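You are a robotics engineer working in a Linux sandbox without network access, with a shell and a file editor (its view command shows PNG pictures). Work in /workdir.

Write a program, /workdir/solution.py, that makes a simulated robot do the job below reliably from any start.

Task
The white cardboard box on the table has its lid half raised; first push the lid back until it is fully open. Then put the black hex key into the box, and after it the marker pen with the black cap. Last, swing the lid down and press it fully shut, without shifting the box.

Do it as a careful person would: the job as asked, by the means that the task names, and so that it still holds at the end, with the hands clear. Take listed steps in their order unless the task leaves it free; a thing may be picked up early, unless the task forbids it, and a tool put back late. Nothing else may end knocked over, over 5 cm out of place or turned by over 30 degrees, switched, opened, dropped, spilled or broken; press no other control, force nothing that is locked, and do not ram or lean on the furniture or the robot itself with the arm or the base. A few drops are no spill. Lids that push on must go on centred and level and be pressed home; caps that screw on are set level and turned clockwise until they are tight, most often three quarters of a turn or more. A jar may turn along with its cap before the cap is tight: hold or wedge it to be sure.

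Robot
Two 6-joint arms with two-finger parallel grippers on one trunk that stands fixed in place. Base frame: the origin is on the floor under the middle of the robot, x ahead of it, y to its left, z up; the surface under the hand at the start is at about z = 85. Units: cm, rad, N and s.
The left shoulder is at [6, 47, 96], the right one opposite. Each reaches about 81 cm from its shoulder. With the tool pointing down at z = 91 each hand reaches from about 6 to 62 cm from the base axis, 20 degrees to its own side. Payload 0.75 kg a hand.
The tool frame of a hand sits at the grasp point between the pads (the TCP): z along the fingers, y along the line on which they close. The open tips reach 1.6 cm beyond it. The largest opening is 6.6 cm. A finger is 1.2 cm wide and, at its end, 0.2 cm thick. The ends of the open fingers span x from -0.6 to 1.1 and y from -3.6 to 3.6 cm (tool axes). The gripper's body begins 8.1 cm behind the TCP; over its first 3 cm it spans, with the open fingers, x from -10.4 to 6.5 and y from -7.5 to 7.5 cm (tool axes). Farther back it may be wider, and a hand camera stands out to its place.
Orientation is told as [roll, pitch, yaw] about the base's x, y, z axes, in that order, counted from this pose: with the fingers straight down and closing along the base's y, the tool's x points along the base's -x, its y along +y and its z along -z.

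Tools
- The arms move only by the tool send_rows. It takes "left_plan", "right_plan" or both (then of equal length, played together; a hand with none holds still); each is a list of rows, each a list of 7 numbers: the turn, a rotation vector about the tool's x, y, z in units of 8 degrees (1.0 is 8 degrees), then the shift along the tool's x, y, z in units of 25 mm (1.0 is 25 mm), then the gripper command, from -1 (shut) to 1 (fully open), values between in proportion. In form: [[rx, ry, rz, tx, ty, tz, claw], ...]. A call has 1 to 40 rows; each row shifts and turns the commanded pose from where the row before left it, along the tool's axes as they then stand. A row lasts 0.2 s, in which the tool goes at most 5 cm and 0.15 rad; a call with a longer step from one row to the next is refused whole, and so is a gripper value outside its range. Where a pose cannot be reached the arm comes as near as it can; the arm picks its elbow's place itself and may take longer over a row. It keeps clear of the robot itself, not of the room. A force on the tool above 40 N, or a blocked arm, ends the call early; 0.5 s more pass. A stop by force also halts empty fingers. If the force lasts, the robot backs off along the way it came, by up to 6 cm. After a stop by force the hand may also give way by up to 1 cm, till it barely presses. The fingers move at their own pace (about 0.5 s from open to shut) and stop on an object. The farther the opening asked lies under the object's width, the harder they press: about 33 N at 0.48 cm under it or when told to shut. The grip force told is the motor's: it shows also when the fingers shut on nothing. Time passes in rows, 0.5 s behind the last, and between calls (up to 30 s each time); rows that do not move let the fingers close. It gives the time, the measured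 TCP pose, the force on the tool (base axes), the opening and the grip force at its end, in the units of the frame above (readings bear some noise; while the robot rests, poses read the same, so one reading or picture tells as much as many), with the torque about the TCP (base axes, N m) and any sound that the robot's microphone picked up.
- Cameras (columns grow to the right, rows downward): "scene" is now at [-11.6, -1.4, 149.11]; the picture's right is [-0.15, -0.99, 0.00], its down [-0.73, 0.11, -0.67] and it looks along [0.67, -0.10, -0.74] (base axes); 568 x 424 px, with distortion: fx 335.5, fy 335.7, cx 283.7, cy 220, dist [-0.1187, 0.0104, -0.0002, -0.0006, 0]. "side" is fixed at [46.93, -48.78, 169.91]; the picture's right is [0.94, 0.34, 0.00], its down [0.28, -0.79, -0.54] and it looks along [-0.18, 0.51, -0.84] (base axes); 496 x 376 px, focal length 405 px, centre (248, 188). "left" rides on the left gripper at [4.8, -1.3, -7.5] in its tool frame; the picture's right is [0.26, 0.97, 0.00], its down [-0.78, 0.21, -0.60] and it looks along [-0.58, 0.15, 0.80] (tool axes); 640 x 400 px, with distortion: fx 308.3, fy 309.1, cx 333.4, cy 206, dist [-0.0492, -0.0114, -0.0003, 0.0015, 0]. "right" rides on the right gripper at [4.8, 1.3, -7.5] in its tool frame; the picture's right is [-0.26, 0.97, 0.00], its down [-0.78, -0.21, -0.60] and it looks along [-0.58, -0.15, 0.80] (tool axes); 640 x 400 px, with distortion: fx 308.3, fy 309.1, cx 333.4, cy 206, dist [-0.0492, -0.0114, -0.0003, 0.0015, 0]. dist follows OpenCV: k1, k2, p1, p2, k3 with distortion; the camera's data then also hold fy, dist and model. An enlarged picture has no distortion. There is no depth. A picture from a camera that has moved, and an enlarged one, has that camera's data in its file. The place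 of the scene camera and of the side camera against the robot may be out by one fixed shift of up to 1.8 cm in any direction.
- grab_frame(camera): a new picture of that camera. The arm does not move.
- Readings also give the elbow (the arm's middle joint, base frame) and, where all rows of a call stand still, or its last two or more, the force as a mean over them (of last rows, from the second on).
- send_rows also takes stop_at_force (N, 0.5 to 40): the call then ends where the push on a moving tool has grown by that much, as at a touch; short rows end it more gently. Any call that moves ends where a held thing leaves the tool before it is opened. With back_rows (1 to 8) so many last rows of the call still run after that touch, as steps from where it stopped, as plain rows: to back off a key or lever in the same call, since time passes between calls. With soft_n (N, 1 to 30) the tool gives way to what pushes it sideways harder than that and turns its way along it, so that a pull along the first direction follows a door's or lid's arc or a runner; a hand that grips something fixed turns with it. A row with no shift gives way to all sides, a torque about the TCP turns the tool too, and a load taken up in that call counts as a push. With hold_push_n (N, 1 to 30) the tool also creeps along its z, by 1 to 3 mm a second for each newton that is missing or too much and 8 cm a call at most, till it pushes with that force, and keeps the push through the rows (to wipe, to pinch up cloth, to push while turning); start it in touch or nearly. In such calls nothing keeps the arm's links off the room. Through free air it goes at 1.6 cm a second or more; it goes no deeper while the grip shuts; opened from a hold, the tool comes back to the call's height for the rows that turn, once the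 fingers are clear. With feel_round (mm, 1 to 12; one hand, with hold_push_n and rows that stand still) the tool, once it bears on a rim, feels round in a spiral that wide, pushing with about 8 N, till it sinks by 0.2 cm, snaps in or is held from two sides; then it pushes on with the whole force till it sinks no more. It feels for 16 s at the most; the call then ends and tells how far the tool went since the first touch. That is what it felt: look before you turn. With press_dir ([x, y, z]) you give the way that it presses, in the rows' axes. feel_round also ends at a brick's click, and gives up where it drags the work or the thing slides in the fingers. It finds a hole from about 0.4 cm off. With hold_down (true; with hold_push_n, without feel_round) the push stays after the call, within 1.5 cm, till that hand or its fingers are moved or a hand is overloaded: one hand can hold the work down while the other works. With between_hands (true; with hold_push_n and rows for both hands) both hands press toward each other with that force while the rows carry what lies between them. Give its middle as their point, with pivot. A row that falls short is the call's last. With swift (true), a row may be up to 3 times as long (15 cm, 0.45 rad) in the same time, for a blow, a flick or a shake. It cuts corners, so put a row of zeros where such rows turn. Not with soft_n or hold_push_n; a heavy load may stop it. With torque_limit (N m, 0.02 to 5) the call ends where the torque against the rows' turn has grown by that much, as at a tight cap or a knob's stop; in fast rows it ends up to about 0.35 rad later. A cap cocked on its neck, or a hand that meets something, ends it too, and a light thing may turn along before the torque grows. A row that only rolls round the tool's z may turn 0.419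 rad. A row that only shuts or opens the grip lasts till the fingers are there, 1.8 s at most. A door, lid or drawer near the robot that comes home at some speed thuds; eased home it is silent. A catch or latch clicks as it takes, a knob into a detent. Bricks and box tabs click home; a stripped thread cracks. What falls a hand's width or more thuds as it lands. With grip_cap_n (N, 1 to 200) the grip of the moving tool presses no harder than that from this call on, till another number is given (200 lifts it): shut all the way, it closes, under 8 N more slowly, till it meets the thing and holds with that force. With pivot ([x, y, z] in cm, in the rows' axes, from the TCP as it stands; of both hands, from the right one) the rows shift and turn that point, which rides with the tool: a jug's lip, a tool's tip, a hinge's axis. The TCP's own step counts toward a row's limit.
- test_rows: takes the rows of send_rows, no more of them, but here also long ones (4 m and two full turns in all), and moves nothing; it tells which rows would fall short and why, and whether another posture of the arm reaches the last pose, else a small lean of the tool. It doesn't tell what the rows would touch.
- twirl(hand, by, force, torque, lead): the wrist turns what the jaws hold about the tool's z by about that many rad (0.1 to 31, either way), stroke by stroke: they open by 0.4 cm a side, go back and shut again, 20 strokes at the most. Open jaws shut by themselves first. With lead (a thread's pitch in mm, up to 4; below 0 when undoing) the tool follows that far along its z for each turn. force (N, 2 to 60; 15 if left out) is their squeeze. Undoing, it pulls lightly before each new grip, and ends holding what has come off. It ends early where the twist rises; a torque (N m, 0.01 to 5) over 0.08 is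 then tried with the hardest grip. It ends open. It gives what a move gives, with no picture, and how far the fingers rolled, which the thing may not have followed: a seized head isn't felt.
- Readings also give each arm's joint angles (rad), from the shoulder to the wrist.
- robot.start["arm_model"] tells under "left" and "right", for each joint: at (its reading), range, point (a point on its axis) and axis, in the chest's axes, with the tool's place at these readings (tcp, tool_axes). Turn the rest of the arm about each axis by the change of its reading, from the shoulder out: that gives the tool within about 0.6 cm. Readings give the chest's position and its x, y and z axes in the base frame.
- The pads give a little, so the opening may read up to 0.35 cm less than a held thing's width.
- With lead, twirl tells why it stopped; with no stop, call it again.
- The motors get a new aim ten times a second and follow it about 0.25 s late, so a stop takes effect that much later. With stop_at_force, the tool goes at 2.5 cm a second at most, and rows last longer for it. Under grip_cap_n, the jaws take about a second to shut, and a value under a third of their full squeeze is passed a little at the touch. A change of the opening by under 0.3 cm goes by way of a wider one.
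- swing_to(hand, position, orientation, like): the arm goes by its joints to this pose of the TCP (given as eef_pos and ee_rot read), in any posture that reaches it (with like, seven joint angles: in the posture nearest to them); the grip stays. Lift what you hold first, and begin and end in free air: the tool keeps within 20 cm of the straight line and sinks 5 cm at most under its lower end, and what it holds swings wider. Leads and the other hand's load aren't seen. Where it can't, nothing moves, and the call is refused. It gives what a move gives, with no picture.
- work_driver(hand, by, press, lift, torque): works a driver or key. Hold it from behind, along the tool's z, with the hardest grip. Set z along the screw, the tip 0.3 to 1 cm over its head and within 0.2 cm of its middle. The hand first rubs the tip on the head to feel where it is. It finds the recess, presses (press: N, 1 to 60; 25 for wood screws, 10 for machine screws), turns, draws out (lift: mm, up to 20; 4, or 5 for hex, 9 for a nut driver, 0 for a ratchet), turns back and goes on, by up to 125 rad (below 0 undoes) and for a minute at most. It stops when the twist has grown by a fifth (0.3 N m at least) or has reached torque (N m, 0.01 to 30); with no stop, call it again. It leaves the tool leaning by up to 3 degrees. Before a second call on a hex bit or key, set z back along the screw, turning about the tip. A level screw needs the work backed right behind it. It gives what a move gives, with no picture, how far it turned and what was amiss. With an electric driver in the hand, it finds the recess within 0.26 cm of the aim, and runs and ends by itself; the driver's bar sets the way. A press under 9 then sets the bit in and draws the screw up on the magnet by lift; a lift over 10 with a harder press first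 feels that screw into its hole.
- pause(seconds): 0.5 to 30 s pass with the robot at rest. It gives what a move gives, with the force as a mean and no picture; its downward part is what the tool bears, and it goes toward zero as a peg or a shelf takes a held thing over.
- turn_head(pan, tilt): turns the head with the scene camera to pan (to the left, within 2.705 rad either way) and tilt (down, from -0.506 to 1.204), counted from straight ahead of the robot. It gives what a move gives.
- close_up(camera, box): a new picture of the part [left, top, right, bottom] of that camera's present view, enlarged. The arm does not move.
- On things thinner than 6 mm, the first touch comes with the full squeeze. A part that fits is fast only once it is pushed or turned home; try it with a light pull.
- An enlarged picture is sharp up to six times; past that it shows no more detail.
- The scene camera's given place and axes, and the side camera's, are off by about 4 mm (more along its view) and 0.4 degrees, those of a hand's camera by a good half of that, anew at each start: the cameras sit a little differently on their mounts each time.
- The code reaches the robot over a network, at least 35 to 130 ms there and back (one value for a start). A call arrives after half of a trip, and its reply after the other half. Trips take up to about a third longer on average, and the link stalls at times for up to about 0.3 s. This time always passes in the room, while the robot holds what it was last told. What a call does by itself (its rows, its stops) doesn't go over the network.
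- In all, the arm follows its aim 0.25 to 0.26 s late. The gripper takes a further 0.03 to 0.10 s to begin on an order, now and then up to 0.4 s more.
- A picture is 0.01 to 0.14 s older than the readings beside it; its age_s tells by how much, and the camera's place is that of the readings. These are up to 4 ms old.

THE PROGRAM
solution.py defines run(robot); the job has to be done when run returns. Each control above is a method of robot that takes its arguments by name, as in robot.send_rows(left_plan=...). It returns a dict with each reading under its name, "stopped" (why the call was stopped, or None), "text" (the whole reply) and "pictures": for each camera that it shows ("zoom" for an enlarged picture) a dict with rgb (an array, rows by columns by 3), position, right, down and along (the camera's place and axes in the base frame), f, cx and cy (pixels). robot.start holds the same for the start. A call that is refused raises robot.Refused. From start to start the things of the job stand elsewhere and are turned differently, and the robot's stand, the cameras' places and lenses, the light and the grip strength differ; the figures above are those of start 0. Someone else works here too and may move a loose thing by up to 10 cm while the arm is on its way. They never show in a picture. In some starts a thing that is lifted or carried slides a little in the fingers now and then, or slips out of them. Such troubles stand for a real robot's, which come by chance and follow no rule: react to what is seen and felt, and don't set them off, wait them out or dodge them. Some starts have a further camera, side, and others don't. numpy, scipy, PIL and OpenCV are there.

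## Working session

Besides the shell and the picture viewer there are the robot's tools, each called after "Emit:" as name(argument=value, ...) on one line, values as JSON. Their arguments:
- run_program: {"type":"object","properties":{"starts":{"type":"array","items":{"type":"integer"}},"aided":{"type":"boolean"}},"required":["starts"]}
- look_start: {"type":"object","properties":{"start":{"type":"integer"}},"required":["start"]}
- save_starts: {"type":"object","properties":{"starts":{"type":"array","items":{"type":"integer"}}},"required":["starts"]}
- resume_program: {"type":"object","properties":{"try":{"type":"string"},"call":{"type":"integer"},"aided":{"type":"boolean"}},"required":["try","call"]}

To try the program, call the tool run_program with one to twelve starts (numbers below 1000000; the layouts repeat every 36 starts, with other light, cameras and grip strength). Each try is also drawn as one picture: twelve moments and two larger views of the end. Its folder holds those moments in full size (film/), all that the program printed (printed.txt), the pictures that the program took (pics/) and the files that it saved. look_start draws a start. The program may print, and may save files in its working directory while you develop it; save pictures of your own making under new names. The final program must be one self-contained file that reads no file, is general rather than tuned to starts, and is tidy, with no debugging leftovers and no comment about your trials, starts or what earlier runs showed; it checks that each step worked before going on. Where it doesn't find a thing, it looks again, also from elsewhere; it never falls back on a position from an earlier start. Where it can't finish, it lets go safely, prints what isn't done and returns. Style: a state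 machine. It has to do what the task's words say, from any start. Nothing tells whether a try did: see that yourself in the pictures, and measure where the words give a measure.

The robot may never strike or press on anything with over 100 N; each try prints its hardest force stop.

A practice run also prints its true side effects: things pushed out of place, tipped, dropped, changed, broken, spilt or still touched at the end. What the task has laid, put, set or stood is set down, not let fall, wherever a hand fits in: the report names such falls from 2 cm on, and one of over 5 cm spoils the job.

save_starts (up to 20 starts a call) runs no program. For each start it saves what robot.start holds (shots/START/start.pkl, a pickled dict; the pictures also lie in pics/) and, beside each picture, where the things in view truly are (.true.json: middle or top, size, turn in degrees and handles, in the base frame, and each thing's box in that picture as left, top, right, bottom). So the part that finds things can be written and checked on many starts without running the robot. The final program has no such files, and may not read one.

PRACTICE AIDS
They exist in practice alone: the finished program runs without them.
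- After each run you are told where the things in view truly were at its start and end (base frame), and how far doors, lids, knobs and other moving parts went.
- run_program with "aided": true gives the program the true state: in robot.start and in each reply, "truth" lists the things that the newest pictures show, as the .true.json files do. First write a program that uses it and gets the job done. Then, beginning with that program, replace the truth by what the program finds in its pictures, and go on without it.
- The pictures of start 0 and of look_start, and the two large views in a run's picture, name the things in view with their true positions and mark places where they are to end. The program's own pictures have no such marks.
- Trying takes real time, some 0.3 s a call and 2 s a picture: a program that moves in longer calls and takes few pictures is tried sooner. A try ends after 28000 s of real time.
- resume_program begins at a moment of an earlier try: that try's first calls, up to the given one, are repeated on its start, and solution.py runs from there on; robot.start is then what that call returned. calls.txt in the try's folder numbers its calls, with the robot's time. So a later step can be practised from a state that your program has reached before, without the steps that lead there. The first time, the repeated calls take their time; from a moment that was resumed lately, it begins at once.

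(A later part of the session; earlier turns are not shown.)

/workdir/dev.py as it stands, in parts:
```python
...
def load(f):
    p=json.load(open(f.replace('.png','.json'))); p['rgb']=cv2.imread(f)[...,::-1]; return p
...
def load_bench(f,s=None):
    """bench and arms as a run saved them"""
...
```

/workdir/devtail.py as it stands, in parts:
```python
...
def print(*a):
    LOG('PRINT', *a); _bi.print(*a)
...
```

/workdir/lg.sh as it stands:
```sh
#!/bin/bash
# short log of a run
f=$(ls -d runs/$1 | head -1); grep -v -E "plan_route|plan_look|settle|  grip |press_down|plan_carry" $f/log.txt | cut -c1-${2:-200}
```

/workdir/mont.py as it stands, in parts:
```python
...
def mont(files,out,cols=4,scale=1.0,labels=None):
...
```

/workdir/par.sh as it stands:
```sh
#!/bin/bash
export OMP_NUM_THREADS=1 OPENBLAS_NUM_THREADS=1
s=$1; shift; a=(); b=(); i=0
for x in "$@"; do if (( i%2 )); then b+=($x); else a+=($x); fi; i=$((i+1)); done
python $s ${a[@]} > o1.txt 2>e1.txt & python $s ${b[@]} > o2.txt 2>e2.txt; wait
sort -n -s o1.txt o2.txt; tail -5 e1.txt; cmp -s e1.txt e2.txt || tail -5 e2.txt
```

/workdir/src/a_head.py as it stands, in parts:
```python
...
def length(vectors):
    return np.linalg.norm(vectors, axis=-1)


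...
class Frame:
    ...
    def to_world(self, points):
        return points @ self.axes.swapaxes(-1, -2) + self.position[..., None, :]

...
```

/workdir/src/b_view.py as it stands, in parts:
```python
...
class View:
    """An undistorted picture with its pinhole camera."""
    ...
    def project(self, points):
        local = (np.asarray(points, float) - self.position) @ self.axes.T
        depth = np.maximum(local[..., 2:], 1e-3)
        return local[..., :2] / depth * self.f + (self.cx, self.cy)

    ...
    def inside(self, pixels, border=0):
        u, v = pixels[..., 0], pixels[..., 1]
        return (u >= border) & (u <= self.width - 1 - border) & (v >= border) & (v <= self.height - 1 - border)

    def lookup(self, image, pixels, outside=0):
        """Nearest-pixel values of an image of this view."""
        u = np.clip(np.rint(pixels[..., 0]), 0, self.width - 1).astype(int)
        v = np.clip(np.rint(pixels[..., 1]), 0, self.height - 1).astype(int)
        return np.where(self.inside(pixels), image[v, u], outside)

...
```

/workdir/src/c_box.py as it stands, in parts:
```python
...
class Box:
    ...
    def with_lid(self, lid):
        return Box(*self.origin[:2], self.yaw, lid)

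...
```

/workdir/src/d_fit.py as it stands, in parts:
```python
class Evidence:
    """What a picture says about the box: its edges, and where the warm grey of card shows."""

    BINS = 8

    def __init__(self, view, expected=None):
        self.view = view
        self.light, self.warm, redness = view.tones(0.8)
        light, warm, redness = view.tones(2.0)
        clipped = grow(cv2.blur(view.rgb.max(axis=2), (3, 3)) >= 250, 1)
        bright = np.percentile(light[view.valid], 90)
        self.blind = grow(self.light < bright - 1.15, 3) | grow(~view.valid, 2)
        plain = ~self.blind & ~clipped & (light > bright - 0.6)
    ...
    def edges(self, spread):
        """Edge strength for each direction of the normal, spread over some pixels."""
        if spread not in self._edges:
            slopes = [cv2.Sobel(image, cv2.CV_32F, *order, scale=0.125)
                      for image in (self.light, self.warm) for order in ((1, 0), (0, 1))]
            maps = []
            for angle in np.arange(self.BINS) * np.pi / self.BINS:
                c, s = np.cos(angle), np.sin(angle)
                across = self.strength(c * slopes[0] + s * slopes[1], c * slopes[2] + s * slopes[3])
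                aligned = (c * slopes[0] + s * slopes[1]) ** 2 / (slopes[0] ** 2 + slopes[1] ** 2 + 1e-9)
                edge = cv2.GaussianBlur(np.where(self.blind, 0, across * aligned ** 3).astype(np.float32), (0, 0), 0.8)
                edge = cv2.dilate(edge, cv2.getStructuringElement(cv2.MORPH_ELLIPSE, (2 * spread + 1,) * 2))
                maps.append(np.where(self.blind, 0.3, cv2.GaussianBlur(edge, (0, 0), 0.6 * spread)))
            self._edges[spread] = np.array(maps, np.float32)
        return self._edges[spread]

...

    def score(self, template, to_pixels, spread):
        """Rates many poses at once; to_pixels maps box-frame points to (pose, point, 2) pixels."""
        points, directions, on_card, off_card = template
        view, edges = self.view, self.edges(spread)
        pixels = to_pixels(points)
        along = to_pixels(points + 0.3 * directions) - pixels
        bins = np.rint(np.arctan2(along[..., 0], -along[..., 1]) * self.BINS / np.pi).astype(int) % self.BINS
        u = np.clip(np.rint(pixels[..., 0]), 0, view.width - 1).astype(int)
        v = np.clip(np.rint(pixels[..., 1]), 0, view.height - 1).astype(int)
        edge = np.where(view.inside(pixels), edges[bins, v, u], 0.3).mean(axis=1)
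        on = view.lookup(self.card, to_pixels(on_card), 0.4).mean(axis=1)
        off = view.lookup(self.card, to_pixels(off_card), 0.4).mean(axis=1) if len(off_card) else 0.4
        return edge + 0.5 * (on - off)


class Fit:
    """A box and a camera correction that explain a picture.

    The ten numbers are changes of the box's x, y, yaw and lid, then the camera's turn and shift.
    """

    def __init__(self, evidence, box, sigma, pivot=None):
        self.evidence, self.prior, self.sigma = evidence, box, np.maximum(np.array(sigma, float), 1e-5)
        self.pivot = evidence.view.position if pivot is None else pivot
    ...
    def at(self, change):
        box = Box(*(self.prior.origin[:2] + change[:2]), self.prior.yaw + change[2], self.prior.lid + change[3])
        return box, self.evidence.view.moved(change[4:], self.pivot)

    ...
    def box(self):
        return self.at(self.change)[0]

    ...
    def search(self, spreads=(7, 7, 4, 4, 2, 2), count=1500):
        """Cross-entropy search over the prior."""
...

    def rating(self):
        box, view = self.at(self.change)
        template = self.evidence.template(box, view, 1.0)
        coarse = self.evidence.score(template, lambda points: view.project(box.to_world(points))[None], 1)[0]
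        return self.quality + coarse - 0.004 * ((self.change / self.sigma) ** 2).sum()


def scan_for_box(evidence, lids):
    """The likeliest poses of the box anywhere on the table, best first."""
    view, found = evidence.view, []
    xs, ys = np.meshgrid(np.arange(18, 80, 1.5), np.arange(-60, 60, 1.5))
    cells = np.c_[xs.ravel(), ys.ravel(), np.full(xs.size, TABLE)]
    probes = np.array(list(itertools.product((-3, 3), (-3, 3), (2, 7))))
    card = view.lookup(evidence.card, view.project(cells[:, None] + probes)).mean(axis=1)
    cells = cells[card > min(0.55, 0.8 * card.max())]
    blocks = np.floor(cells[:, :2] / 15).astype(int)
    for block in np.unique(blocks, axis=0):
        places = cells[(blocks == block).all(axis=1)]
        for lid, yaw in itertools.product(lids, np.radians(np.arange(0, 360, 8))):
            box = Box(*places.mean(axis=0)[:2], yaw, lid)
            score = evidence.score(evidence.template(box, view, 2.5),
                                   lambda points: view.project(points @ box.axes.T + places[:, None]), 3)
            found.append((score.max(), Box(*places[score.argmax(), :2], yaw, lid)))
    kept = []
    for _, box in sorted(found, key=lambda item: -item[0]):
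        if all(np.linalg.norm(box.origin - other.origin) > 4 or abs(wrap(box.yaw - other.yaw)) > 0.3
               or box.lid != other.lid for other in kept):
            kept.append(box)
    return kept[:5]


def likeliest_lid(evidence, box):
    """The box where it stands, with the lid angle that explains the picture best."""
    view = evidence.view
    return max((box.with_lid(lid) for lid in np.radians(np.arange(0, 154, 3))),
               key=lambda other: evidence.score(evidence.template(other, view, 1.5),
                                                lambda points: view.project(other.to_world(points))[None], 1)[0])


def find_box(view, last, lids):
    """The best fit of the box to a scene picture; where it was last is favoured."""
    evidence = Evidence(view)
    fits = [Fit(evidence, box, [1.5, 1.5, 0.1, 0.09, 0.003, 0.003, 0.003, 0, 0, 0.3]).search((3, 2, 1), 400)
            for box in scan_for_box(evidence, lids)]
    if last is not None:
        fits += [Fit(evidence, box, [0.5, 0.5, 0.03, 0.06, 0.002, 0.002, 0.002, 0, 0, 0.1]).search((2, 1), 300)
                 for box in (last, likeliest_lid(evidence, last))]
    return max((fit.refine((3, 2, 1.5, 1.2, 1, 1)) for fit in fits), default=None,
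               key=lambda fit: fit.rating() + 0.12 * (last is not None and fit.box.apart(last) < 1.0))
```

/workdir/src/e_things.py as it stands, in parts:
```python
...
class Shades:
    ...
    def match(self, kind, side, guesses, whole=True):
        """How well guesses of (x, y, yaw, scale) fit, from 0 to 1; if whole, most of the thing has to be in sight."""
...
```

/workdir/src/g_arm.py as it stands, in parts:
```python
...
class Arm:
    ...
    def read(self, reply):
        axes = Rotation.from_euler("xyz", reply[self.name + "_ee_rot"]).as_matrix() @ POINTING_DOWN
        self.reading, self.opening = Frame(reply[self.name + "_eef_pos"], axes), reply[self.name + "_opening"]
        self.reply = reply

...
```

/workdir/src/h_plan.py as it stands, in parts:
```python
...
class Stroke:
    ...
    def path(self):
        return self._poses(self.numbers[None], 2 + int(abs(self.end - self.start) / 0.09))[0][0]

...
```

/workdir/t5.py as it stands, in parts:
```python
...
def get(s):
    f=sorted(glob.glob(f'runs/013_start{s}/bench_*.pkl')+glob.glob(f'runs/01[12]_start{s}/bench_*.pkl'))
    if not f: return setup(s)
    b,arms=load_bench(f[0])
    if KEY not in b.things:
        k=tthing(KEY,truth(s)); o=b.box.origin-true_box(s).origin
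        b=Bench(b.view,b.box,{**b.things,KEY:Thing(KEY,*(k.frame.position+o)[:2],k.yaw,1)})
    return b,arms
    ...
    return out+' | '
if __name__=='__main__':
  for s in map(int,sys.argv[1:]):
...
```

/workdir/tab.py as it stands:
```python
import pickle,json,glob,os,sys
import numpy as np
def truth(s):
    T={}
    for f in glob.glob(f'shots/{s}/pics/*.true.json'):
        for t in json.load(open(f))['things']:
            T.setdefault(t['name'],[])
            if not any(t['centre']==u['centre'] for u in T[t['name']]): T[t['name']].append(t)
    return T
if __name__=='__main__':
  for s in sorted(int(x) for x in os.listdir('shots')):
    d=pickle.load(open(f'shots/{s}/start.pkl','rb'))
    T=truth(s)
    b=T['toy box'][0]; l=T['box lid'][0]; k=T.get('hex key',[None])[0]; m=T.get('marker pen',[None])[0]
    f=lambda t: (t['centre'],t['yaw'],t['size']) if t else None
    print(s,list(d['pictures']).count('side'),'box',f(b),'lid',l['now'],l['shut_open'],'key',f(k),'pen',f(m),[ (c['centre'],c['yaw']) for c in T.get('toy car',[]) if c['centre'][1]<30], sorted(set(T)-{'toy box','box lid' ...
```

```bash
cd /workdir && ./lg.sh 014_start25 200
```

```text
[  0     0s] start ========== cpu 0
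[  5     6s] survey ========== cpu 0
[  7     6s]   measure_box box [47.92 14.82] yaw 343.3 lid 74.8 | err [ 0.82 -0.18] 0.3 true lid 74.9 q 0.86 cam [ 0.01  0.   -0.    0.   -0.   -0.26] (0.2s)
[  8     6s]   find hex key [ 52.01 -22.87] yaw 193 side 1 sc 1.00 | err [ 0.83 -0.29] 1 z 85.2 (1.7s)
[  9     6s]   find marker pen [ 53.67 -32.51] yaw 349 side 1 sc 0.81 | err [ 0.87 -0.11] -0 z 85.9 (1.0s)
[  9     6s] next_action hex key [ 52.01 -22.87] yaw 193 side 1 sc 1.00 | err [ 0.83 -0.29] 1 z 85.2 ; marker pen [ 53.67 -32.51] yaw 349 side 1 sc 0.81 | err [ 0.87 -0.11] -0 z 85.9
[  9     6s]   plan hex key lid 150 rl cost 1.16 grip [0.63 0.28 0.03 0.46] spot [39.52  1.08] (7.1s)
[  9     6s]   plan marker pen lid 150 rl cost 1.38 grip [-2.11 -0.23  0.02  0.6 ] spot [39.74  0.15] (7.3s)
[  9     6s] open_lid ========== cpu 21
[  9     6s]   plan_stroke left to 150 cost 0.36 open 0.0 n [-1.74  0.66  0.17  2.63  9.68 -0.26 -0.23 -0.54  0.11] (2.0s)
[ 17    36s]   learn left saw [ 1.14 -1.58  2.71] [ 0.45 -1.55  0.63] sd [0.26 0.34 0.2 ] [0.16 0.11 0.1 ] total [ 0.92 -1.58  2.61] [ 0.43 -1.49  0.62] (0.0s)
[ 27    51s]   learn left saw [ 0.9  -0.88 -0.83] [-0.09  0.17 -0.48] sd [0.23 0.2  0.12] [0.07 0.1  0.08] total [ 0.68 -3.05  1.91] [ 0.37 -1.25  0.63] (0.0s)
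[ 27    51s]   calibrate q 0.69 seen 0.90 (8.3s)
[ 56    90s] survey ========== cpu 34
[ 66   101s]   measure_box box [47.11 13.63] yaw 342.0 lid 148.4 | err [ 0.71 -0.17] 1.0 true lid 150.0 q 0.86 cam [ 0. -0.  0. -0.  0.  0.] (0.2s)
[ 67   101s]   find hex key [ 51.95 -22.8 ] yaw 193 side 1 sc 1.00 | err [ 0.77 -0.21] 1 z 85.2 (1.4s)
[ 68   101s]   find marker pen [ 53.68 -32.51] yaw 349 side 1 sc 0.80 | err [ 0.88 -0.11] -0 z 85.9 (0.8s)
[ 68   101s] next_action hex key [ 51.95 -22.8 ] yaw 193 side 1 sc 1.00 | err [ 0.77 -0.21] 1 z 85.2 ; marker pen [ 53.68 -32.51] yaw 349 side 1 sc 0.80 | err [ 0.88 -0.11] -0 z 85.9
[ 68   101s]   plan hex key lid 150 rl cost 1.17 grip [1.04 0.33 0.04 0.84] spot [38.54 -0.41] (4.1s)
[ 68   101s] fetch ========== cpu 43
[ 76   118s]   learn right saw [ 1.17  2.15 -3.59] [ 0.69 -0.39 -0.6 ] sd [0.21 0.25 0.21] [0.11 0.1  0.1 ] total [ 1.12  2.14 -3.48] [ 0.69 -0.39 -0.58] (0.0s)
[ 76   118s]   calibrate q 0.72 seen 0.86 (3.6s)
[ 81   126s]   look_for hex key [ 51.43 -22.98] yaw 194 side 1 sc 0.96 | err [ 0.25 -0.39] 2 z 85.2 (0.3s)
[ 87   135s]   still_lies False hex key [ 51.43 -22.98] yaw 194 side 1 sc 0.40 | err [-1.07 -2.97] -1 z 85.3 (0.0s)
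[ 87   135s] PRINT FETCH: the hex key is no longer under the hand
[ 87   135s] recover ========== cpu 50
[ 87   135s] survey ========== cpu 50
[ 97   144s]   measure_box box [47.11 13.62] yaw 342.0 lid 148.5 | err [ 0.71 -0.18] 1.0 true lid 150.0 q 0.85 cam [ 0. -0.  0. -0.  0.  0.] (0.2s)
[ 98   144s]   find hex key [ 56.66 -14.04] yaw 199 side 1 sc 1.00 | err [ 0.86 -0.21] 0 z 85.2 (1.3s)
[ 99   144s]   find marker pen [ 53.65 -32.43] yaw 347 side 1 sc 0.80 | err [ 0.85 -0.03] -2 z 85.9 (0.9s)
[ 99   144s] next_action hex key [ 56.66 -14.04] yaw 199 side 1 sc 1.00 | err [ 0.86 -0.21] 0 z 85.2 ; marker pen [ 53.65 -32.43] yaw 347 side 1 sc 0.80 | err [ 0.85 -0.03] -2 z 85.9
[ 99   144s]   plan hex key lid 150 rl cost 1.22 grip [0.97 0.28 0.04 0.31] spot [39.61 -0.11] (6.4s)
[ 99   144s] fetch ========== cpu 62
[109   170s]   look_for hex key [ 56.07 -14.28] yaw 201 side 1 sc 0.99 | err [ 0.27 -0.44] 2 z 85.2 (0.2s)
[119   186s]   still_lies True hex key [ 56.07 -14.28] yaw 201 side 1 sc 0.98 | err [ 0.27 -0.44] 2 z 85.2 (0.0s)
[123   192s]   touch_table right droop -0.12 raw 87.20 (0.0s)
[129   201s] set_down ========== cpu 66
[144   220s]   touch_table right droop -0.30 raw 86.94 (0.0s)
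[148   226s] survey ========== cpu 69
[157   235s]   measure_box box [47.1  13.61] yaw 342.0 lid 148.7 | err [ 0.7  -0.19] 1.0 true lid 150.0 q 0.85 cam [ 0.  0.  0. -0.  0.  0.] (0.2s)
[158   235s]   find hex key [39.32 -0.85] yaw 270 side 1 sc 1.00 | err [ 0.67 -0.28] 1 z 85.2 (1.4s)
[159   235s]   find marker pen [ 53.69 -32.5 ] yaw 349 side 1 sc 0.81 | err [ 0.89 -0.1 ] -0 z 85.9 (0.8s)
[159   235s] next_action hex key [39.32 -0.85] yaw 270 side 1 sc 1.00 | err [ 0.67 -0.28] 1 z 85.2 ; marker pen [ 53.69 -32.5 ] yaw 349 side 1 sc 0.81 | err [ 0.89 -0.1 ] -0 z 85.9
[159   235s]   plan hex key lid 150 l cost 0.51 grip [-0.33 -0.13  0.03  0.4 ] spot [46.07 13.83] (3.4s)
[159   235s] fetch ========== cpu 78
[167   251s]   learn left saw [-0.79  0.35  0.29] [-0.17  0.29  0.22] sd [0.25 0.18 0.13] [0.06 0.1  0.05] total [ 1.05 -2.7   2.36] [ 0.2  -1.04  0.55] (0.0s)
[167   251s]   calibrate q 0.68 seen 0.86 (4.1s)
[172   260s]   look_for hex key [39.83 -1.22] yaw 270 side 1 sc 0.95 | err [ 1.18 -0.64] 1 z 85.2 (0.2s)
[177   267s]   still_lies True hex key [39.83 -1.22] yaw 270 side 1 sc 0.99 | err [ 1.18 -0.64] 1 z 85.2 (0.0s)
[181   273s]   touch_table left droop 0.66 raw 86.71 (0.0s)
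[187   282s] set_down ========== cpu 85
[215   318s]   look_for hex key [46.71 13.75] yaw 325 side 1 sc 0.99 | err [ 1.12 -0.4 ] 1 z 85.6 (0.2s)
[215   318s] PRINT The hex key lies in the box.
[215   318s] survey ========== cpu 89
[222   325s]   measure_box box [47.13 13.63] yaw 341.9 lid 149.0 | err [ 0.73 -0.17] 0.9 true lid 150.0 q 0.85 cam [ 0. -0.  0. -0.  0.  0.] (0.2s)
[223   325s]   find marker pen [ 53.67 -32.57] yaw 349 side 1 sc 0.80 | err [ 0.87 -0.17] -0 z 85.9 (0.9s)
[223   325s] next_action marker pen [ 53.67 -32.57] yaw 349 side 1 sc 0.80 | err [ 0.87 -0.17] -0 z 85.9
[223   325s]   plan marker pen lid 150 rl cost 1.38 grip [-2.28 -0.21  0.02  0.68] spot [39.99 -1.45] (6.6s)
[223   325s] fetch ========== cpu 101
[233   349s]   look_for marker pen [ 53.2  -33.02] yaw 350 side 1 sc 0.93 | err [ 0.4  -0.62] 1 z 85.9 (0.2s)
[239   359s]   still_lies True marker pen [ 53.2  -33.02] yaw 350 side 1 sc 0.95 | err [ 0.4  -0.62] 1 z 85.9 (0.0s)
[243   365s]   touch_table right droop -0.48 raw 86.72 (0.0s)
[249   373s] set_down ========== cpu 105
[271   404s]   touch_table right droop -0.18 raw 87.00 (0.0s)
[275   411s] survey ========== cpu 109
[287   423s]   measure_box box [47.16 13.64] yaw 341.8 lid 149.1 | err [ 0.76 -0.16] 0.8 true lid 150.0 q 0.84 cam [ 0. -0.  0. -0.  0.  0.] (0.2s)
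[288   423s]   find marker pen [39.92 -1.38] yaw 86 side 1 sc 0.92 | err [ 0.52 -0.38] -1 z 85.9 (1.2s)
[288   423s] next_action marker pen [39.92 -1.38] yaw 86 side 1 sc 0.92 | err [ 0.52 -0.38] -1 z 85.9
[288   423s]   plan marker pen lid 150 l cost 0.59 grip [ 0.48  0.15 -0.07  0.72] spot [47.29 14.05] (4.2s)
[288   423s] fetch ========== cpu 119
[295   439s]   learn left saw [-0.51  0.3   0.17] [0.17 0.17 0.13] sd [0.26 0.19 0.13] [0.06 0.09 0.05] total [ 1.33 -2.08  2.71] [ 0.26 -0.95  0.44] (0.0s)
[295   439s]   calibrate q 0.67 seen 0.85 (4.9s)
[301   451s]   look_for marker pen [40.52 -1.82] yaw 88 side 1 sc 0.98 | err [ 1.12 -0.82] 1 z 85.9 (0.2s)
[308   460s]   still_lies True marker pen [40.52 -1.82] yaw 88 side 1 sc 0.96 | err [ 1.12 -0.82] 1 z 85.9 (0.0s)
[312   465s]   touch_table left droop 0.75 raw 86.79 (0.0s)
[318   474s] set_down ========== cpu 127
[347   512s]   look_for marker pen [47.99 14.31] yaw 172 side 1 sc 0.96 | err [ 1.69 -0.19] 0 z 86.8 (0.2s)
[347   512s] PRINT The marker pen lies in the box.
[347   512s] survey ========== cpu 131
[354   519s]   measure_box box [47.17 13.64] yaw 342.0 lid 149.0 | err [ 0.77 -0.16] 1.0 true lid 150.0 q 0.85 cam [ 0. -0.  0. -0.  0.  0.] (0.2s)
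[354   519s] next_action 
[354   519s] close_lid ========== cpu 135
[354   519s]   plan_stroke left to 65 cost 0.69 open 0.0 n [-1.82 -0.01 -0.86  8.35  7.2   0.08  0.34  0.16  1.69] (2.2s)
[362   533s]   learn left saw [-0.95  0.65 -0.25] [ 0.27  0.55 -0.05] sd [0.31 0.21 0.13] [0.06 0.1  0.06] total [-0.02 -3.28  1.21] [ 0.5  -0.73  0.95] (0.0s)
[362   533s]   calibrate q 0.73 seen 0.79 (4.8s)
[394   580s] survey ========== cpu 146
[403   591s]   measure_box box [47.35 13.64] yaw 341.9 lid 4.0 | err [ 0.95 -0.16] 0.9 true lid 5.3 q 0.77 cam [-0.  0.  0. -0. -0. -0.] (0.2s)
[403   591s] next_action 
[403   591s] close_lid ========== cpu 150
[403   591s]   plan_stroke left to 0 cost 0.27 open 0.0 n [-0.4   0.05 -0.31 -0.01  9.29  0.01  0.08  0.14  0.  ] (1.2s)
[418   617s] TEXT heard: thud
[422   622s] survey ========== cpu 154
[429   629s]   measure_box box [47.15 13.75] yaw 341.9 lid -1.5 | err [ 0.95 -0.15] 0.9 true lid -0.0 q 0.75 cam [-0.  0. -0. -0. -0. -0.] (0.2s)
[429   629s] next_action 
[429   629s] finish ========== cpu 158
[429   629s] PRINT Done: key and pen are in the box, its lid is shut.
```

```bash
cd /workdir && ls runs/014_start7/pics runs/014_start12/pics | head -80; cat mont.py; cat mv.sh; ./mv.sh 014_start25 28 58 250
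```

```text
runs/014_start12/pics:
000_left.json
000_left.png
000_right.json
000_right.png
000_scene.json
000_scene.png
000_side.json
000_side.png
009_scene.json
009_scene.png
010_zoom.json
010_zoom.png
011_zoom.json
011_zoom.png
012_zoom.json
012_zoom.png
022_scene.json
022_scene.png
023_left.json
023_left.png
035_scene.json
035_scene.png
036_left.json
036_left.png
044_scene.json
044_scene.png
082_scene.json
082_scene.png
083_zoom.json
083_zoom.png
084_zoom.json
084_zoom.png
085_zoom.json
085_zoom.png
086_scene.json
086_scene.png
087_zoom.json
087_zoom.png
088_zoom.json
088_zoom.png
089_zoom.json
089_zoom.png
090_scene.json
090_scene.png
091_zoom.json
091_zoom.png
092_zoom.json
092_zoom.png
093_zoom.json
093_zoom.png
094_scene.json
094_scene.png
095_zoom.json
095_zoom.png
096_zoom.json
096_zoom.png
097_zoom.json
097_zoom.png
098_scene.json
098_scene.png
099_zoom.json
099_zoom.png
100_zoom.json
100_zoom.png
101_zoom.json
101_zoom.png
102_scene.json
102_scene.png
103_zoom.json
103_zoom.png
104_zoom.json
104_zoom.png
105_zoom.json
105_zoom.png

runs/014_start7/pics:
000_left.json
000_left.png
000_right.json
import sys,cv2,numpy as np
def mont(files,out,cols=4,scale=1.0,labels=None):
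    ims=[]
    for i,f in enumerate(files):
        im=cv2.imread(f) if isinstance(f,str) else f
        if im is None: im=np.zeros((100,100,3),np.uint8)
        im=cv2.resize(im,None,fx=scale,fy=scale,interpolation=cv2.INTER_AREA if scale<1 else cv2.INTER_CUBIC)
        if labels: cv2.putText(im,str(labels[i]),(5,20),0,0.7,(0,0,255),2)
        ims.append(im)
    h=max(i.shape[0] for i in ims); w=max(i.shape[1] for i in ims)
    rows=(len(ims)+cols-1)//cols
    M=np.zeros((rows*h,cols*w,3),np.uint8)
    for i,im in enumerate(ims):
        M[i//cols*h:i//cols*h+im.shape[0],i%cols*w:i%cols*w+im.shape[1]]=im
    cv2.imwrite(out,M)
#!/bin/bash
awk -v a=$2 -v b=$3 '($1+0>=a && $1+0<=b) || (/^   / && p) {p=1; print; next} {p=0}' runs/$1/moves.txt | sed -e 's/send_rows //; s/stop=None//; s/{} //; s/, /,/g' | cut -c1-${4:-210}
28 56.4 left rows=4 p=[40.0,20.17,112.97] r=[0.256,0.105,-2.045] F=[14.7,-13.9,11.1] o=0.0 g=21.7  lid=74.9 box=[47.1,15.0,89.3] key=[51.5,-24.1,85.2] pen=[52.8,-32.4,85.9]
29 57.3 left rows=1 p=[40.05,20.1,113.14] r=[0.263,0.103,-2.044] F=[-0.9,-0.1,-5.8] o=0.0 g=21.9  lid=74.9 box=[47.1,15.0,89.3] key=[51.5,-24.1,85.2] pen=[52.8,-32.4,85.9]
30 58.9 left rows=5 p=[43.5,15.89,113.98] r=[0.564,0.248,-1.697] F=[-10.5,14.3,-7.8] o=0.0 g=22.0  lid=74.9 box=[47.1,15.0,89.3] key=[51.5,-24.1,85.2] pen=[52.8,-32.4,85.9]
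31 60.0 left rows=3 p=[44.8,14.62,111.07] r=[0.581,0.237,-1.696] F=[1.9,-4.5,8.2] o=0.0 g=21.9  lid=74.9 box=[47.1,15.0,89.3] key=[51.5,-24.1,85.2] pen=[52.8,-32.4,85.9]
32 61.1 left rows=3 p=[45.63,14.36,107.9] r=[0.569,0.258,-1.689] F=[1.6,-3.6,7.8] o=0.0 g=22.2  lid=74.9 box=[47.1,15.0,89.3] key=[51.5,-24.1,85.2] pen=[52.8,-32.4,85.9]
33 62.1 left rows=2 p=[46.56,13.77,105.57] r=[0.576,0.26,-1.679] F=[0.8,-3.5,7.8] o=0.0 g=22.0  lid=74.9 box=[47.1,15.0,89.3] key=[51.5,-24.1,85.2] pen=[52.8,-32.4,85.9]
34 62.1 grab_frame right rows=0 {'camera': 'scene'} p=None r=None F=None o=None g=None  lid=74.9 box=[47.1,15.0,89.3] key=[51.5,-24.1,85.2] pen=[52.8,-32.4,85.9]
35 65.8 left rows=3 p=[47.63,14.05,104.27] r=[0.576,0.26,-1.677] F=[2.2,-3.8,6.1] o=0.0 g=22.0  lid=74.9 box=[47.1,15.0,89.3] key=[51.5,-24.1,85.2] pen=[52.8,-32.4,85.9]
36 66.7 left rows=2 p=[48.26,14.29,103.38] r=[0.576,0.255,-1.672] F=[2.1,-4.1,7.3] o=0.0 g=22.5  lid=74.9 box=[47.1,15.0,89.3] key=[51.5,-24.1,85.2] pen=[52.8,-32.4,85.9]
37 67.7 left rows=2 p=[48.97,14.48,102.35] r=[0.574,0.255,-1.672] F=[2.2,-4.4,7.6] o=0.0 g=22.0  lid=74.9 box=[47.1,15.0,89.3] key=[51.5,-24.1,85.2] pen=[52.8,-32.4,85.9]
38 68.8 left rows=3 p=[49.45,15.52,101.45] r=[0.56,0.272,-1.674] F=[11.0,-13.7,4.8] o=0.0 g=22.5  lid=74.9 box=[47.1,15.0,89.3] key=[51.5,-24.1,85.2] pen=[52.8,-32.4,85.9]
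39 70.4 left rows=5 p=[49.67,16.73,102.48] r=[0.552,0.239,-1.698] F=[16.7,-18.1,4.1] o=0.0 g=21.9  lid=81.9 box=[47.1,15.0,89.3] key=[51.5,-24.1,85.2] pen=[52.8,-32.4,85.9]
40 71.8 left rows=4 p=[50.11,18.18,103.89] r=[0.538,0.187,-1.735] F=[17.0,-16.9,4.9] o=0.0 g=21.7  lid=90.7 box=[47.1,15.0,89.3] key=[51.5,-24.1,85.2] pen=[52.8,-32.4,85.9]
41 72.9 left rows=3 p=[50.48,19.51,104.19] r=[0.522,0.141,-1.773] F=[17.1,-15.5,5.6] o=0.0 g=21.4  lid=98.4 box=[47.1,15.0,89.3] key=[51.5,-24.1,85.2] pen=[52.8,-32.4,85.9]
42 74.0 left rows=3 p=[50.97,20.81,104.32] r=[0.517,0.094,-1.819] F=[17.6,-14.6,5.3] o=0.0 g=22.3  lid=105.9 box=[47.1,15.0,89.3] key=[51.5,-24.1,85.2] pen=[52.8,-32.4,85.9]
43 75.2 left rows=3 p=[51.38,22.0,104.44] r=[0.503,0.049,-1.85] F=[18.0,-12.5,5.3] o=0.0 g=22.5  lid=112.8 box=[47.1,15.0,89.3] key=[51.5,-24.1,85.2] pen=[52.8,-32.4,85.9]
44 76.4 left rows=3 p=[51.82,23.53,104.18] r=[0.501,0.004,-1.892] F=[18.6,-11.3,5.9] o=0.0 g=22.6  lid=128.4 box=[47.1,15.0,89.3] key=[51.5,-24.1,85.2] pen=[52.8,-32.4,85.9]
45 77.5 left rows=3 p=[52.16,24.73,103.81] r=[0.503,-0.04,-1.929] F=[18.4,-10.3,4.3] o=0.0 g=21.9  lid=150.0 box=[47.1,15.0,89.3] key=[51.5,-24.1,85.2] pen=[52.8,-32.4,85.9]
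46 78.8 left rows=3 p=[52.69,25.83,103.4] r=[0.508,-0.087,-1.965] F=[18.4,-9.7,5.3] o=0.0 g=21.1  lid=150.0 box=[47.1,15.0,89.3] key=[51.5,-24.1,85.2] pen=[52.8,-32.4,85.9]
47 80.0 left rows=3 p=[53.02,26.98,102.83] r=[0.515,-0.134,-2.004] F=[16.0,-5.8,5.0] o=0.0 g=21.6  lid=150.0 box=[47.1,15.0,89.3] key=[51.5,-24.1,85.2] pen=[52.8,-32.4,85.9]
48 80.9 left rows=2 p=[53.21,27.7,102.25] r=[0.529,-0.161,-2.035] F=[15.3,-6.5,5.4] o=0.0 g=21.7  lid=150.0 box=[47.1,15.0,89.3] key=[51.5,-24.1,85.2] pen=[52.8,-32.4,85.9]
49 81.9 left rows=2 p=[53.49,28.32,102.26] r=[0.546,-0.187,-2.056] F=[8.1,-3.0,4.9] o=0.0 g=21.9  lid=150.0 box=[47.1,15.0,89.3] key=[51.5,-24.1,85.2] pen=[52.8,-32.4,85.9]
50 82.8 left rows=2 p=[53.53,28.51,101.67] r=[0.541,-0.187,-2.061] F=[-7.2,2.2,2.9] o=0.0 g=21.6  lid=150.0 box=[47.1,15.0,89.3] key=[51.5,-24.1,85.2] pen=[52.8,-32.4,85.9]
51 83.8 left rows=1 p=[53.61,28.5,101.49] r=[0.543,-0.189,-2.058] F=[1.8,-0.3,8.9] o=0.0 g=22.4  lid=150.0 box=[47.0,14.9,89.5] key=[51.5,-24.1,85.2] pen=[52.8,-32.4,85.9]
52 84.5 left rows=1 p=[53.66,28.58,101.21] r=[0.539,-0.187,-2.054] F=[-7.5,3.9,2.1] o=0.0 g=21.9  lid=150.0 box=[46.8,14.7,89.6] key=[51.5,-24.1,85.2] pen=[52.8,-32.4,85.9]
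53 85.7 left rows=3 p=[53.16,27.84,101.4] r=[0.513,-0.201,-2.047] F=[-14.3,4.0,-7.4] o=0.0 g=22.1  lid=150.0 box=[46.4,14.0,89.5] key=[51.5,-24.1,85.2] pen=[52.8,-32.4,85.9]
54 87.2 left rows=5 p=[53.04,27.5,102.24] r=[0.501,-0.194,-2.058] F=[1.5,-1.0,-7.7] o=0.0 g=22.1  lid=150.0 box=[46.4,13.8,89.3] key=[51.5,-24.1,85.2] pen=[52.8,-32.4,85.9]
55 89.0 left rows=6 p=[52.09,28.47,105.29] r=[0.527,-0.192,-2.058] F=[2.0,-1.7,-8.2] o=0.0 g=21.7  lid=150.0 box=[46.4,13.8,89.3] key=[51.5,-24.1,85.2] pen=[52.8,-32.4,85.9]
56 90.0 left rows=2 p=[51.7,28.79,106.36] r=[0.538,-0.189,-2.061] F=[5.8,-2.4,-6.1] o=0.0 g=22.2  lid=150.0 box=[46.4,13.8,89.3] key=[51.5,-24.1,85.2] pen=[52.8,-32.4,85.9]
57 91.4 left rows=3 p=[48.35,30.14,109.12] r=[0.484,-0.195,-2.057] F=[14.3,-4.0,1.6] o=0.0 g=22.0  lid=150.0 box=[46.4,13.8,89.3] key=[51.5,-24.1,85.2] pen=[52.8,-32.4,85.9]
58 92.5 left rows=3 p=[44.58,31.49,110.81] r=[0.398,-0.201,-2.058] F=[15.1,-4.8,4.7] o=0.0 g=22.5  lid=150.0 box=[46.4,13.8,89.3] key=[51.5,-24.1,85.2] pen=[52.8,-32.4,85.9]
```

```bash
cd /workdir && for r in runs/01[124]_start*; do echo -n "$r: "; grep -o "lid=[-0-9.]*" $r/moves.txt | sed 's/lid=//' | uniq | tr '\n' ' '; echo; echo -n "    "; grep -o "box=\[[-0-9., ]*\]" $r/moves.txt | sed 's/box=//; s/ //g' | uniq | tr '\n' ' '; echo; done; python -c "
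from mont import *
mont(['runs/014_start7/pics/'+f for f in sorted(__import__('os').listdir('runs/014_start7/pics')) if f.endswith('png')][13:15]+['runs/014_start12/pics/082_scene.png','runs/014_start12/pics/083_zoom.png'],'v/a.png',2)"; ls runs/014_start7/pics | grep png | tr '\n' ' '
```

```text
runs/011_start16: 74.9 77.1 84.2 91.8 99.1 107.1 115.0 146.5 150.0 
    [48.6,-4.3,89.3] 
runs/012_start0: 74.9 75.3 81.2 86.1 93.8 101.9 111.9 122.6 150.0 138.7 132.0 124.5 115.2 107.7 100.3 92.6 85.0 77.5 70.0 63.5 5.4 1.1 -0.0 
    [43.9,7.6,89.3] [44.2,7.5,89.7] [44.3,7.5,89.8] [44.4,7.4,89.9] [44.5,7.4,90.0] [43.9,7.6,89.3] [44.0,7.6,89.3] [44.1,7.5,89.3] [44.0,7.5,89.3] [44.1,7.4,89.3] [44.3,7.2,89.3] [44.0,7.6,89.3] 
runs/012_start2: 74.9 80.6 89.1 95.9 103.0 112.4 128.1 150.0 146.4 136.7 128.7 120.7 113.3 104.1 96.4 88.8 80.4 73.1 67.2 60.4 5.2 2.1 -0.0 
    [52.1,17.8,89.3] [52.1,17.8,89.4] [52.2,17.7,89.4] [52.2,17.6,89.5] [52.1,17.8,89.3] [52.2,17.7,89.3] [52.1,17.8,89.3] [51.6,18.2,89.3] [51.7,18.1,89.3] [51.5,18.3,89.3] 
runs/014_start12: 74.9 79.5 85.6 90.8 95.7 100.4 107.1 112.0 118.4 150.0 
    [52.3,8.2,89.3] 
runs/014_start16: 74.9 77.2 85.5 93.4 100.3 107.8 116.4 150.0 149.9 146.3 142.6 137.9 130.7 122.6 114.6 108.3 102.2 94.7 86.7 78.3 71.1 64.7 5.2 3.1 -0.0 
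    [48.6,-4.3,89.3] [48.7,-4.2,89.3] [48.6,-4.3,89.3] 
runs/014_start25: 74.9 81.9 90.7 98.4 105.9 112.8 128.4 150.0 142.5 137.3 130.5 124.4 118.0 110.9 102.8 94.8 88.3 79.5 72.6 64.3 5.3 3.4 -0.0 
    [47.1,15.0,89.3] [47.0,14.9,89.5] [46.8,14.7,89.6] [46.4,14.0,89.5] [46.4,13.8,89.3] [46.3,13.8,89.3] [46.5,13.7,89.3] [46.2,13.9,89.3] 
runs/014_start7: 74.9 78.9 85.3 92.5 100.4 107.8 113.9 125.7 150.0 
    [43.0,13.7,89.3] 
000_left.png 000_right.png 000_scene.png 000_side.png 009_scene.png 010_zoom.png 011_zoom.png 012_zoom.png 020_scene.png 021_left.png 028_scene.png 029_left.png 036_scene.png 075_scene.png 076_zoom.png 077_zoom.png 078_zoom.png 079_scene.png 080_zoom.png 081_zoom.png 082_zoom.png 083_scene.png 084_zoom.png 085_zoom.png 086_zoom.png 087_scene.png 088_zoom.png 089_zoom.png 090_zoom.png 091_scene.png 092_zoom.png 093_zoom.png 094_zoom.png 095_scene.png 096_zoom.png 097_zoom.png 098_zoom.png 
```

View /workdir/v/a.png

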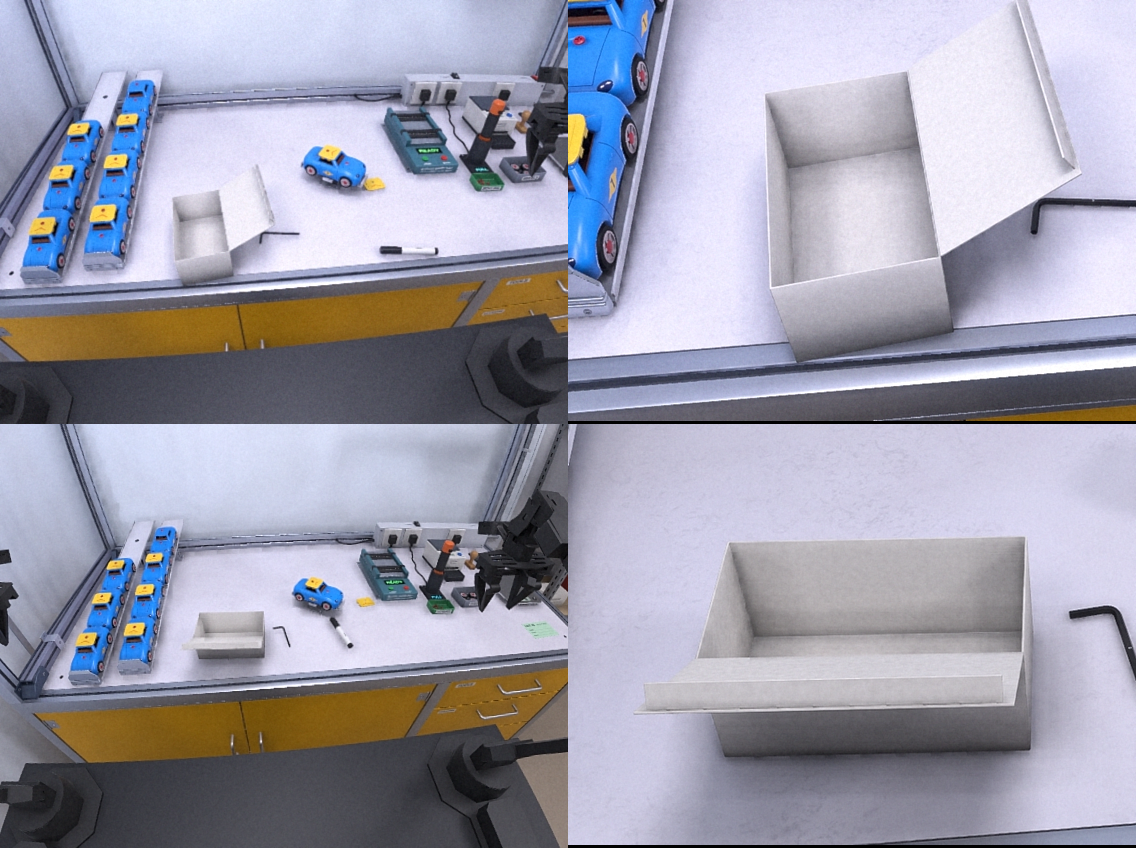

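```bash
cd /workdir && cat > t7.py <<'E'
# lid measurement on the survey pictures of runs
from dev import *
import re
def surveys(run):
    """(scene file, following zoom file, true lid, true box xy)"""
    L=[l for l in open(run+'/moves.txt') if re.match(r'\d',l)]
    sc=sorted(glob.glob(run+'/pics/*_scene.png'))[1:]; k=0; out=[]
    for i,l in enumerate(L):
        if 'grab_frame' in l and "'scene'" in l:
            lid=re.search(r'lid=(\S+)',l).group(1); f=sc[k]; k+=1
            z=f.replace(f[-13:],f'{int(f[-13:-10])+1:03d}_zoom.png')
            out.append((f,z if os.path.exists(z) else None,None if lid=='None' else float(lid)))
    return out
if __name__=='__main__':
  for run in sys.argv[1:]:
    run='runs/'+run; b,_=load_bench(sorted(glob.glob(run+'/bench_*.pkl'))[0]); seen=Counter(); last=b.box
    for f,z,lid in surveys(run):
        seen[lid,z is None]+=1
        if seen[lid,z is None]>2: continue
        v=View(load(f)); res=[]
        for l in (0,lid,75,150):
            fit=find_box(v,last.with_lid(np.radians(l)),[np.radians(l)]); res.append(np.degrees(fit.box.lid))
        e=Evidence(v); bb=fit.box; vv=fit.view
        sup=[e.support(bb.with_lid(np.radians(l)),vv) for l in (0,5,30,75,110,150)]
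        print(run[5:],f[-13:-10],'zoom' if z else '    ',lid,np.array(res),np.array(sup),'BAD' if np.abs(np.array(res)-lid).max()>6 else '',flush=True)
E
python - <<'E'
import re
s=open('src/d_fit.py').read()
old=s[s.index('    def score(self, template'):s.index('class Fit:')]
new='''    def _along_edges(self, points, directions, to_pixels, spread):
        view, pixels = self.view, to_pixels(points)
        along = to_pixels(points + 0.3 * directions) - pixels
        bins = np.rint(np.arctan2(along[..., 0], -along[..., 1]) * self.BINS / np.pi).astype(int) % self.BINS
        u = np.clip(np.rint(pixels[..., 0]), 0, view.width - 1).astype(int)
        v = np.clip(np.rint(pixels[..., 1]), 0, view.height - 1).astype(int)
        return np.where(view.inside(pixels), self.edges(spread)[bins, v, u], self.NO_SAY)

    def score(self, template, to_pixels, spread):
        """Rates many like poses at once; to_pixels maps box-frame points to (pose, point, 2) pixels."""
        points, directions, on_card, off_card = template
        on = self.view.lookup(self.card, to_pixels(on_card), 0.4).mean(axis=1)
        off = self.view.lookup(self.card, to_pixels(off_card), 0.4).mean(axis=1) if len(off_card) else 0.4
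        return self._along_edges(points, directions, to_pixels, spread).mean(axis=1) + 0.5 * (on - off)

    def support(self, box, view):
        """Rates a pose against unlike ones: the length of edge that bears it out, each stretch counted once."""
        def to_pixels(points):
            return view.project(box.to_world(points))[None]

        template = self.template(box, view, 1.0)
        pixels = to_pixels(template[0]) * length(box.origin - view.position) / view.f
        crowding = np.maximum(1 - length(pixels - pixels.swapaxes(0, 1)), 0).sum(axis=0)
        edges = (self._along_edges(*template[:2], to_pixels, 1)[0] - self.NO_SAY) / crowding
        return 0.5 * self.score(template, to_pixels, 1)[0] + edges.sum() / 80


'''
s=s.replace(old,new)
s=s.replace("    BINS = 8\n","    BINS, NO_SAY = 8, 0.3\n").replace("np.where(self.blind, 0.3, cv2","np.where(self.blind, self.NO_SAY, cv2")
old=s[s.index('    def rating(self):'):s.index('def scan_for_box')]
new='''    def rating(self):
        return (0.5 * self.quality + self.evidence.support(*self.at(self.change))
                - 0.004 * ((self.change / self.sigma) ** 2).sum())


'''
s=s.replace(old,new)
old=s[s.index('def likeliest_lid'):s.index('def find_box')]
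new='''def likeliest_lid(evidence, box):
    """The box where it stands, with the lid angle that explains the picture best."""
    return max((box.with_lid(lid) for lid in np.radians(np.arange(0, 154, 3))),
               key=lambda other: evidence.support(other, evidence.view))


'''
s=s.replace(old,new)
open('src/d_fit.py','w').write(s)
E
./par.sh t7.py 014_start7 014_start12 014_start16 014_start25 012_start0 012_start2
```

```text
012_start0 009 zoom 74.9 [74.4  74.45 74.45 74.4 ] [1.   0.96 0.85 1.46 0.88 0.9 ] 
012_start0 021      74.9 [75.58 75.62 75.61 74.58] [1.01 0.98 0.82 1.46 0.9  0.9 ] 
012_start0 033      74.9 [75.5  75.61 74.39 74.91] [1.   0.98 0.83 1.39 0.87 0.91] 
012_start0 077 zoom 150.0 [149.16 149.83 149.2  149.83] [1.05 0.97 0.94 0.83 1.24 1.38] 
012_start0 092      150.0 [148.98 149.74 149.02 149.84] [0.97 0.9  0.88 0.81 1.15 1.21] 
012_start0 128      150.0 [149.41 150.38 149.39 150.44] [0.67 0.61 0.51 0.43 0.8  0.9 ] 
012_start0 150 zoom 150.0 [149.37 150.11 149.31 150.12] [1.04 0.97 0.96 0.83 1.24 1.38] 
012_start0 411 zoom 5.4 [4.75 5.04 5.17 5.21] [1.05 1.19 0.81 0.62 0.62 0.67] 
012_start0 419      5.4 [5.49 5.47 5.45 5.44] [0.93 1.07 0.75 0.7  0.7  0.71] 
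012_start0 425      5.4 [4.81 5.11 5.11 5.13] [1.03 1.14 0.83 0.72 0.69 0.72] 
012_start0 443 zoom -0.0 [-0.6  -0.58 -0.62 -0.59] [1.12 1.05 0.88 0.71 0.71 0.77] 
012_start2 011 zoom 74.9 [75.07 75.45 75.48 75.45] [1.09 1.05 0.76 1.21 0.86 0.88] 
012_start2 021      74.9 [74.39 74.11 74.18 74.02] [1.05 0.99 0.77 1.12 0.83 0.84] 
012_start2 027      74.9 [-2.08 75.65 75.73 75.75] [1.08 1.04 0.77 1.1  0.8  0.82] BAD
012_start2 070 zoom 150.0 [150.94 150.61 150.98 150.58] [1.   0.94 0.73 0.86 0.79 1.21] 
012_start2 083      150.0 [152.19 152.22 152.24 152.14] [1.   0.96 0.73 0.86 0.86 1.02] 
012_start2 122      150.0 [151.25 150.7  151.23 150.73] [0.99 0.93 0.72 0.85 0.79 1.21] 
012_start2 146 zoom 150.0 [151.24 150.94 151.2  150.89] [1.   0.94 0.72 0.85 0.8  1.2 ] 
012_start2 494 zoom 5.2 [3.72 4.71 3.71 3.76] [1.02 1.09 0.71 0.7  0.58 0.61] 
012_start2 501      5.2 [4.06 4.54 4.05 4.1 ] [0.96 1.03 0.68 0.64 0.53 0.56] 
012_start2 507      5.2 [4.02 4.11 3.66 3.61] [0.91 0.97 0.7  0.66 0.52 0.55] 
012_start2 527 zoom -0.0 [-2.08 -1.95 -1.69 -1.71] [1.01 0.99 0.67 0.69 0.57 0.6 ] 
014_start7 009 zoom 74.9 [74.33 74.36 74.36 74.38] [0.78 0.7  0.64 1.08 0.53 0.53] 
014_start7 020      74.9 [74.43 74.46 74.39 74.46] [0.8  0.73 0.67 1.04 0.54 0.55] 
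014_start7 028      74.9 [74.54 74.57 74.54 74.56] [0.81 0.75 0.68 1.05 0.55 0.55] 
014_start7 075 zoom 150.0 [151.46 151.17 151.47 151.23] [0.92 0.82 0.74 0.72 0.71 1.08] 
014_start7 079 zoom 150.0 [151.64 151.61 151.6  151.58] [0.92 0.82 0.74 0.73 0.72 1.09] 
014_start16 011 zoom 74.9 [74.84 74.87 74.87 74.84] [0.84 0.82 0.6  1.22 0.68 0.44] 
014_start16 027      74.9 [74.89 74.89 74.85 74.86] [0.84 0.82 0.58 1.17 0.64 0.4 ] 
014_start16 042      74.9 [74.91 74.93 74.91 74.9 ] [0.8  0.78 0.57 1.17 0.65 0.4 ] 
014_start16 085 zoom 150.0 [150.67 150.5  150.59 150.49] [0.91 0.82 0.51 0.62 0.75 1.15] 
014_start16 102      150.0 [150.91 150.77 150.9  150.9 ] [0.71 0.66 0.5  0.58 0.59 0.97] 
014_start16 131 zoom 150.0 [150.63 150.53 150.66 150.54] [0.92 0.83 0.52 0.63 0.76 1.16] 
014_start16 142      150.0 [150.85 150.8  150.84 150.91] [0.9  0.8  0.52 0.6  0.72 1.12] 
014_start16 337 zoom 5.2 [6.34 6.34 6.26 6.34] [0.96 1.1  0.77 0.65 0.71 0.53] 
014_start16 348      5.2 [6.72 6.79 6.72 6.79] [0.88 1.01 0.74 0.59 0.65 0.46] 
014_start16 369 zoom -0.0 [0.71 0.8  0.75 0.84] [1.1  1.06 0.76 0.74 0.81 0.62] 
014_start12 009 zoom 74.9 [79.05 76.5  76.53 79.12] [0.54 0.61 0.93 1.04 0.55 0.49] 
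014_start12 022      74.9 [78.62 76.51 76.54 78.56] [0.54 0.61 0.94 1.04 0.54 0.49] 
014_start12 035      74.9 [78.72 76.65 76.58 78.75] [0.54 0.6  0.94 1.04 0.55 0.49] 
014_start12 082 zoom 150.0 [150.18 150.   150.18 150.03] [1.18 1.04 0.79 0.72 0.97 1.44] 
014_start12 086 zoom 150.0 [150.21 150.04 150.2  150.03] [1.18 1.06 0.81 0.73 0.96 1.45] 
014_start25 007 zoom 74.9 [75.23 75.2  75.23 75.21] [0.84 0.78 0.64 1.2  0.85 0.86] 
014_start25 020      74.9 [74.68 74.67 74.65 74.67] [0.86 0.82 0.67 1.03 0.85 0.88] 
014_start25 032      74.9 [74.95 74.94 74.93 74.94] [0.88 0.82 0.67 1.19 0.88 0.89] 
014_start25 080 zoom 150.0 [120.96 147.68 119.45 147.79] [0.9  0.83 0.71 0.72 0.98 1.19] BAD
014_start25 092      150.0 [120.68 147.71 120.19 147.68] [0.89 0.83 0.69 0.71 0.97 1.17] BAD
014_start25 116 zoom 150.0 [119.68 147.77 119.54 147.84] [0.91 0.84 0.71 0.72 0.98 1.19] BAD
014_start25 160      150.0 [121.04 148.12 119.78 148.06] [0.86 0.82 0.7  0.7  0.95 1.16] BAD
014_start25 441 zoom 5.3 [4.65 4.74 4.79 4.77] [0.88 1.01 0.65 0.65 0.72 0.72] 
014_start25 448      5.3 [4.68 4.98 4.81 4.91] [0.89 1.02 0.69 0.73 0.74 0.77] 
014_start25 467 zoom -0.0 [ 1.53  1.46 -1.33 -1.24] [0.96 0.93 0.67 0.72 0.79 0.8 ] 
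```

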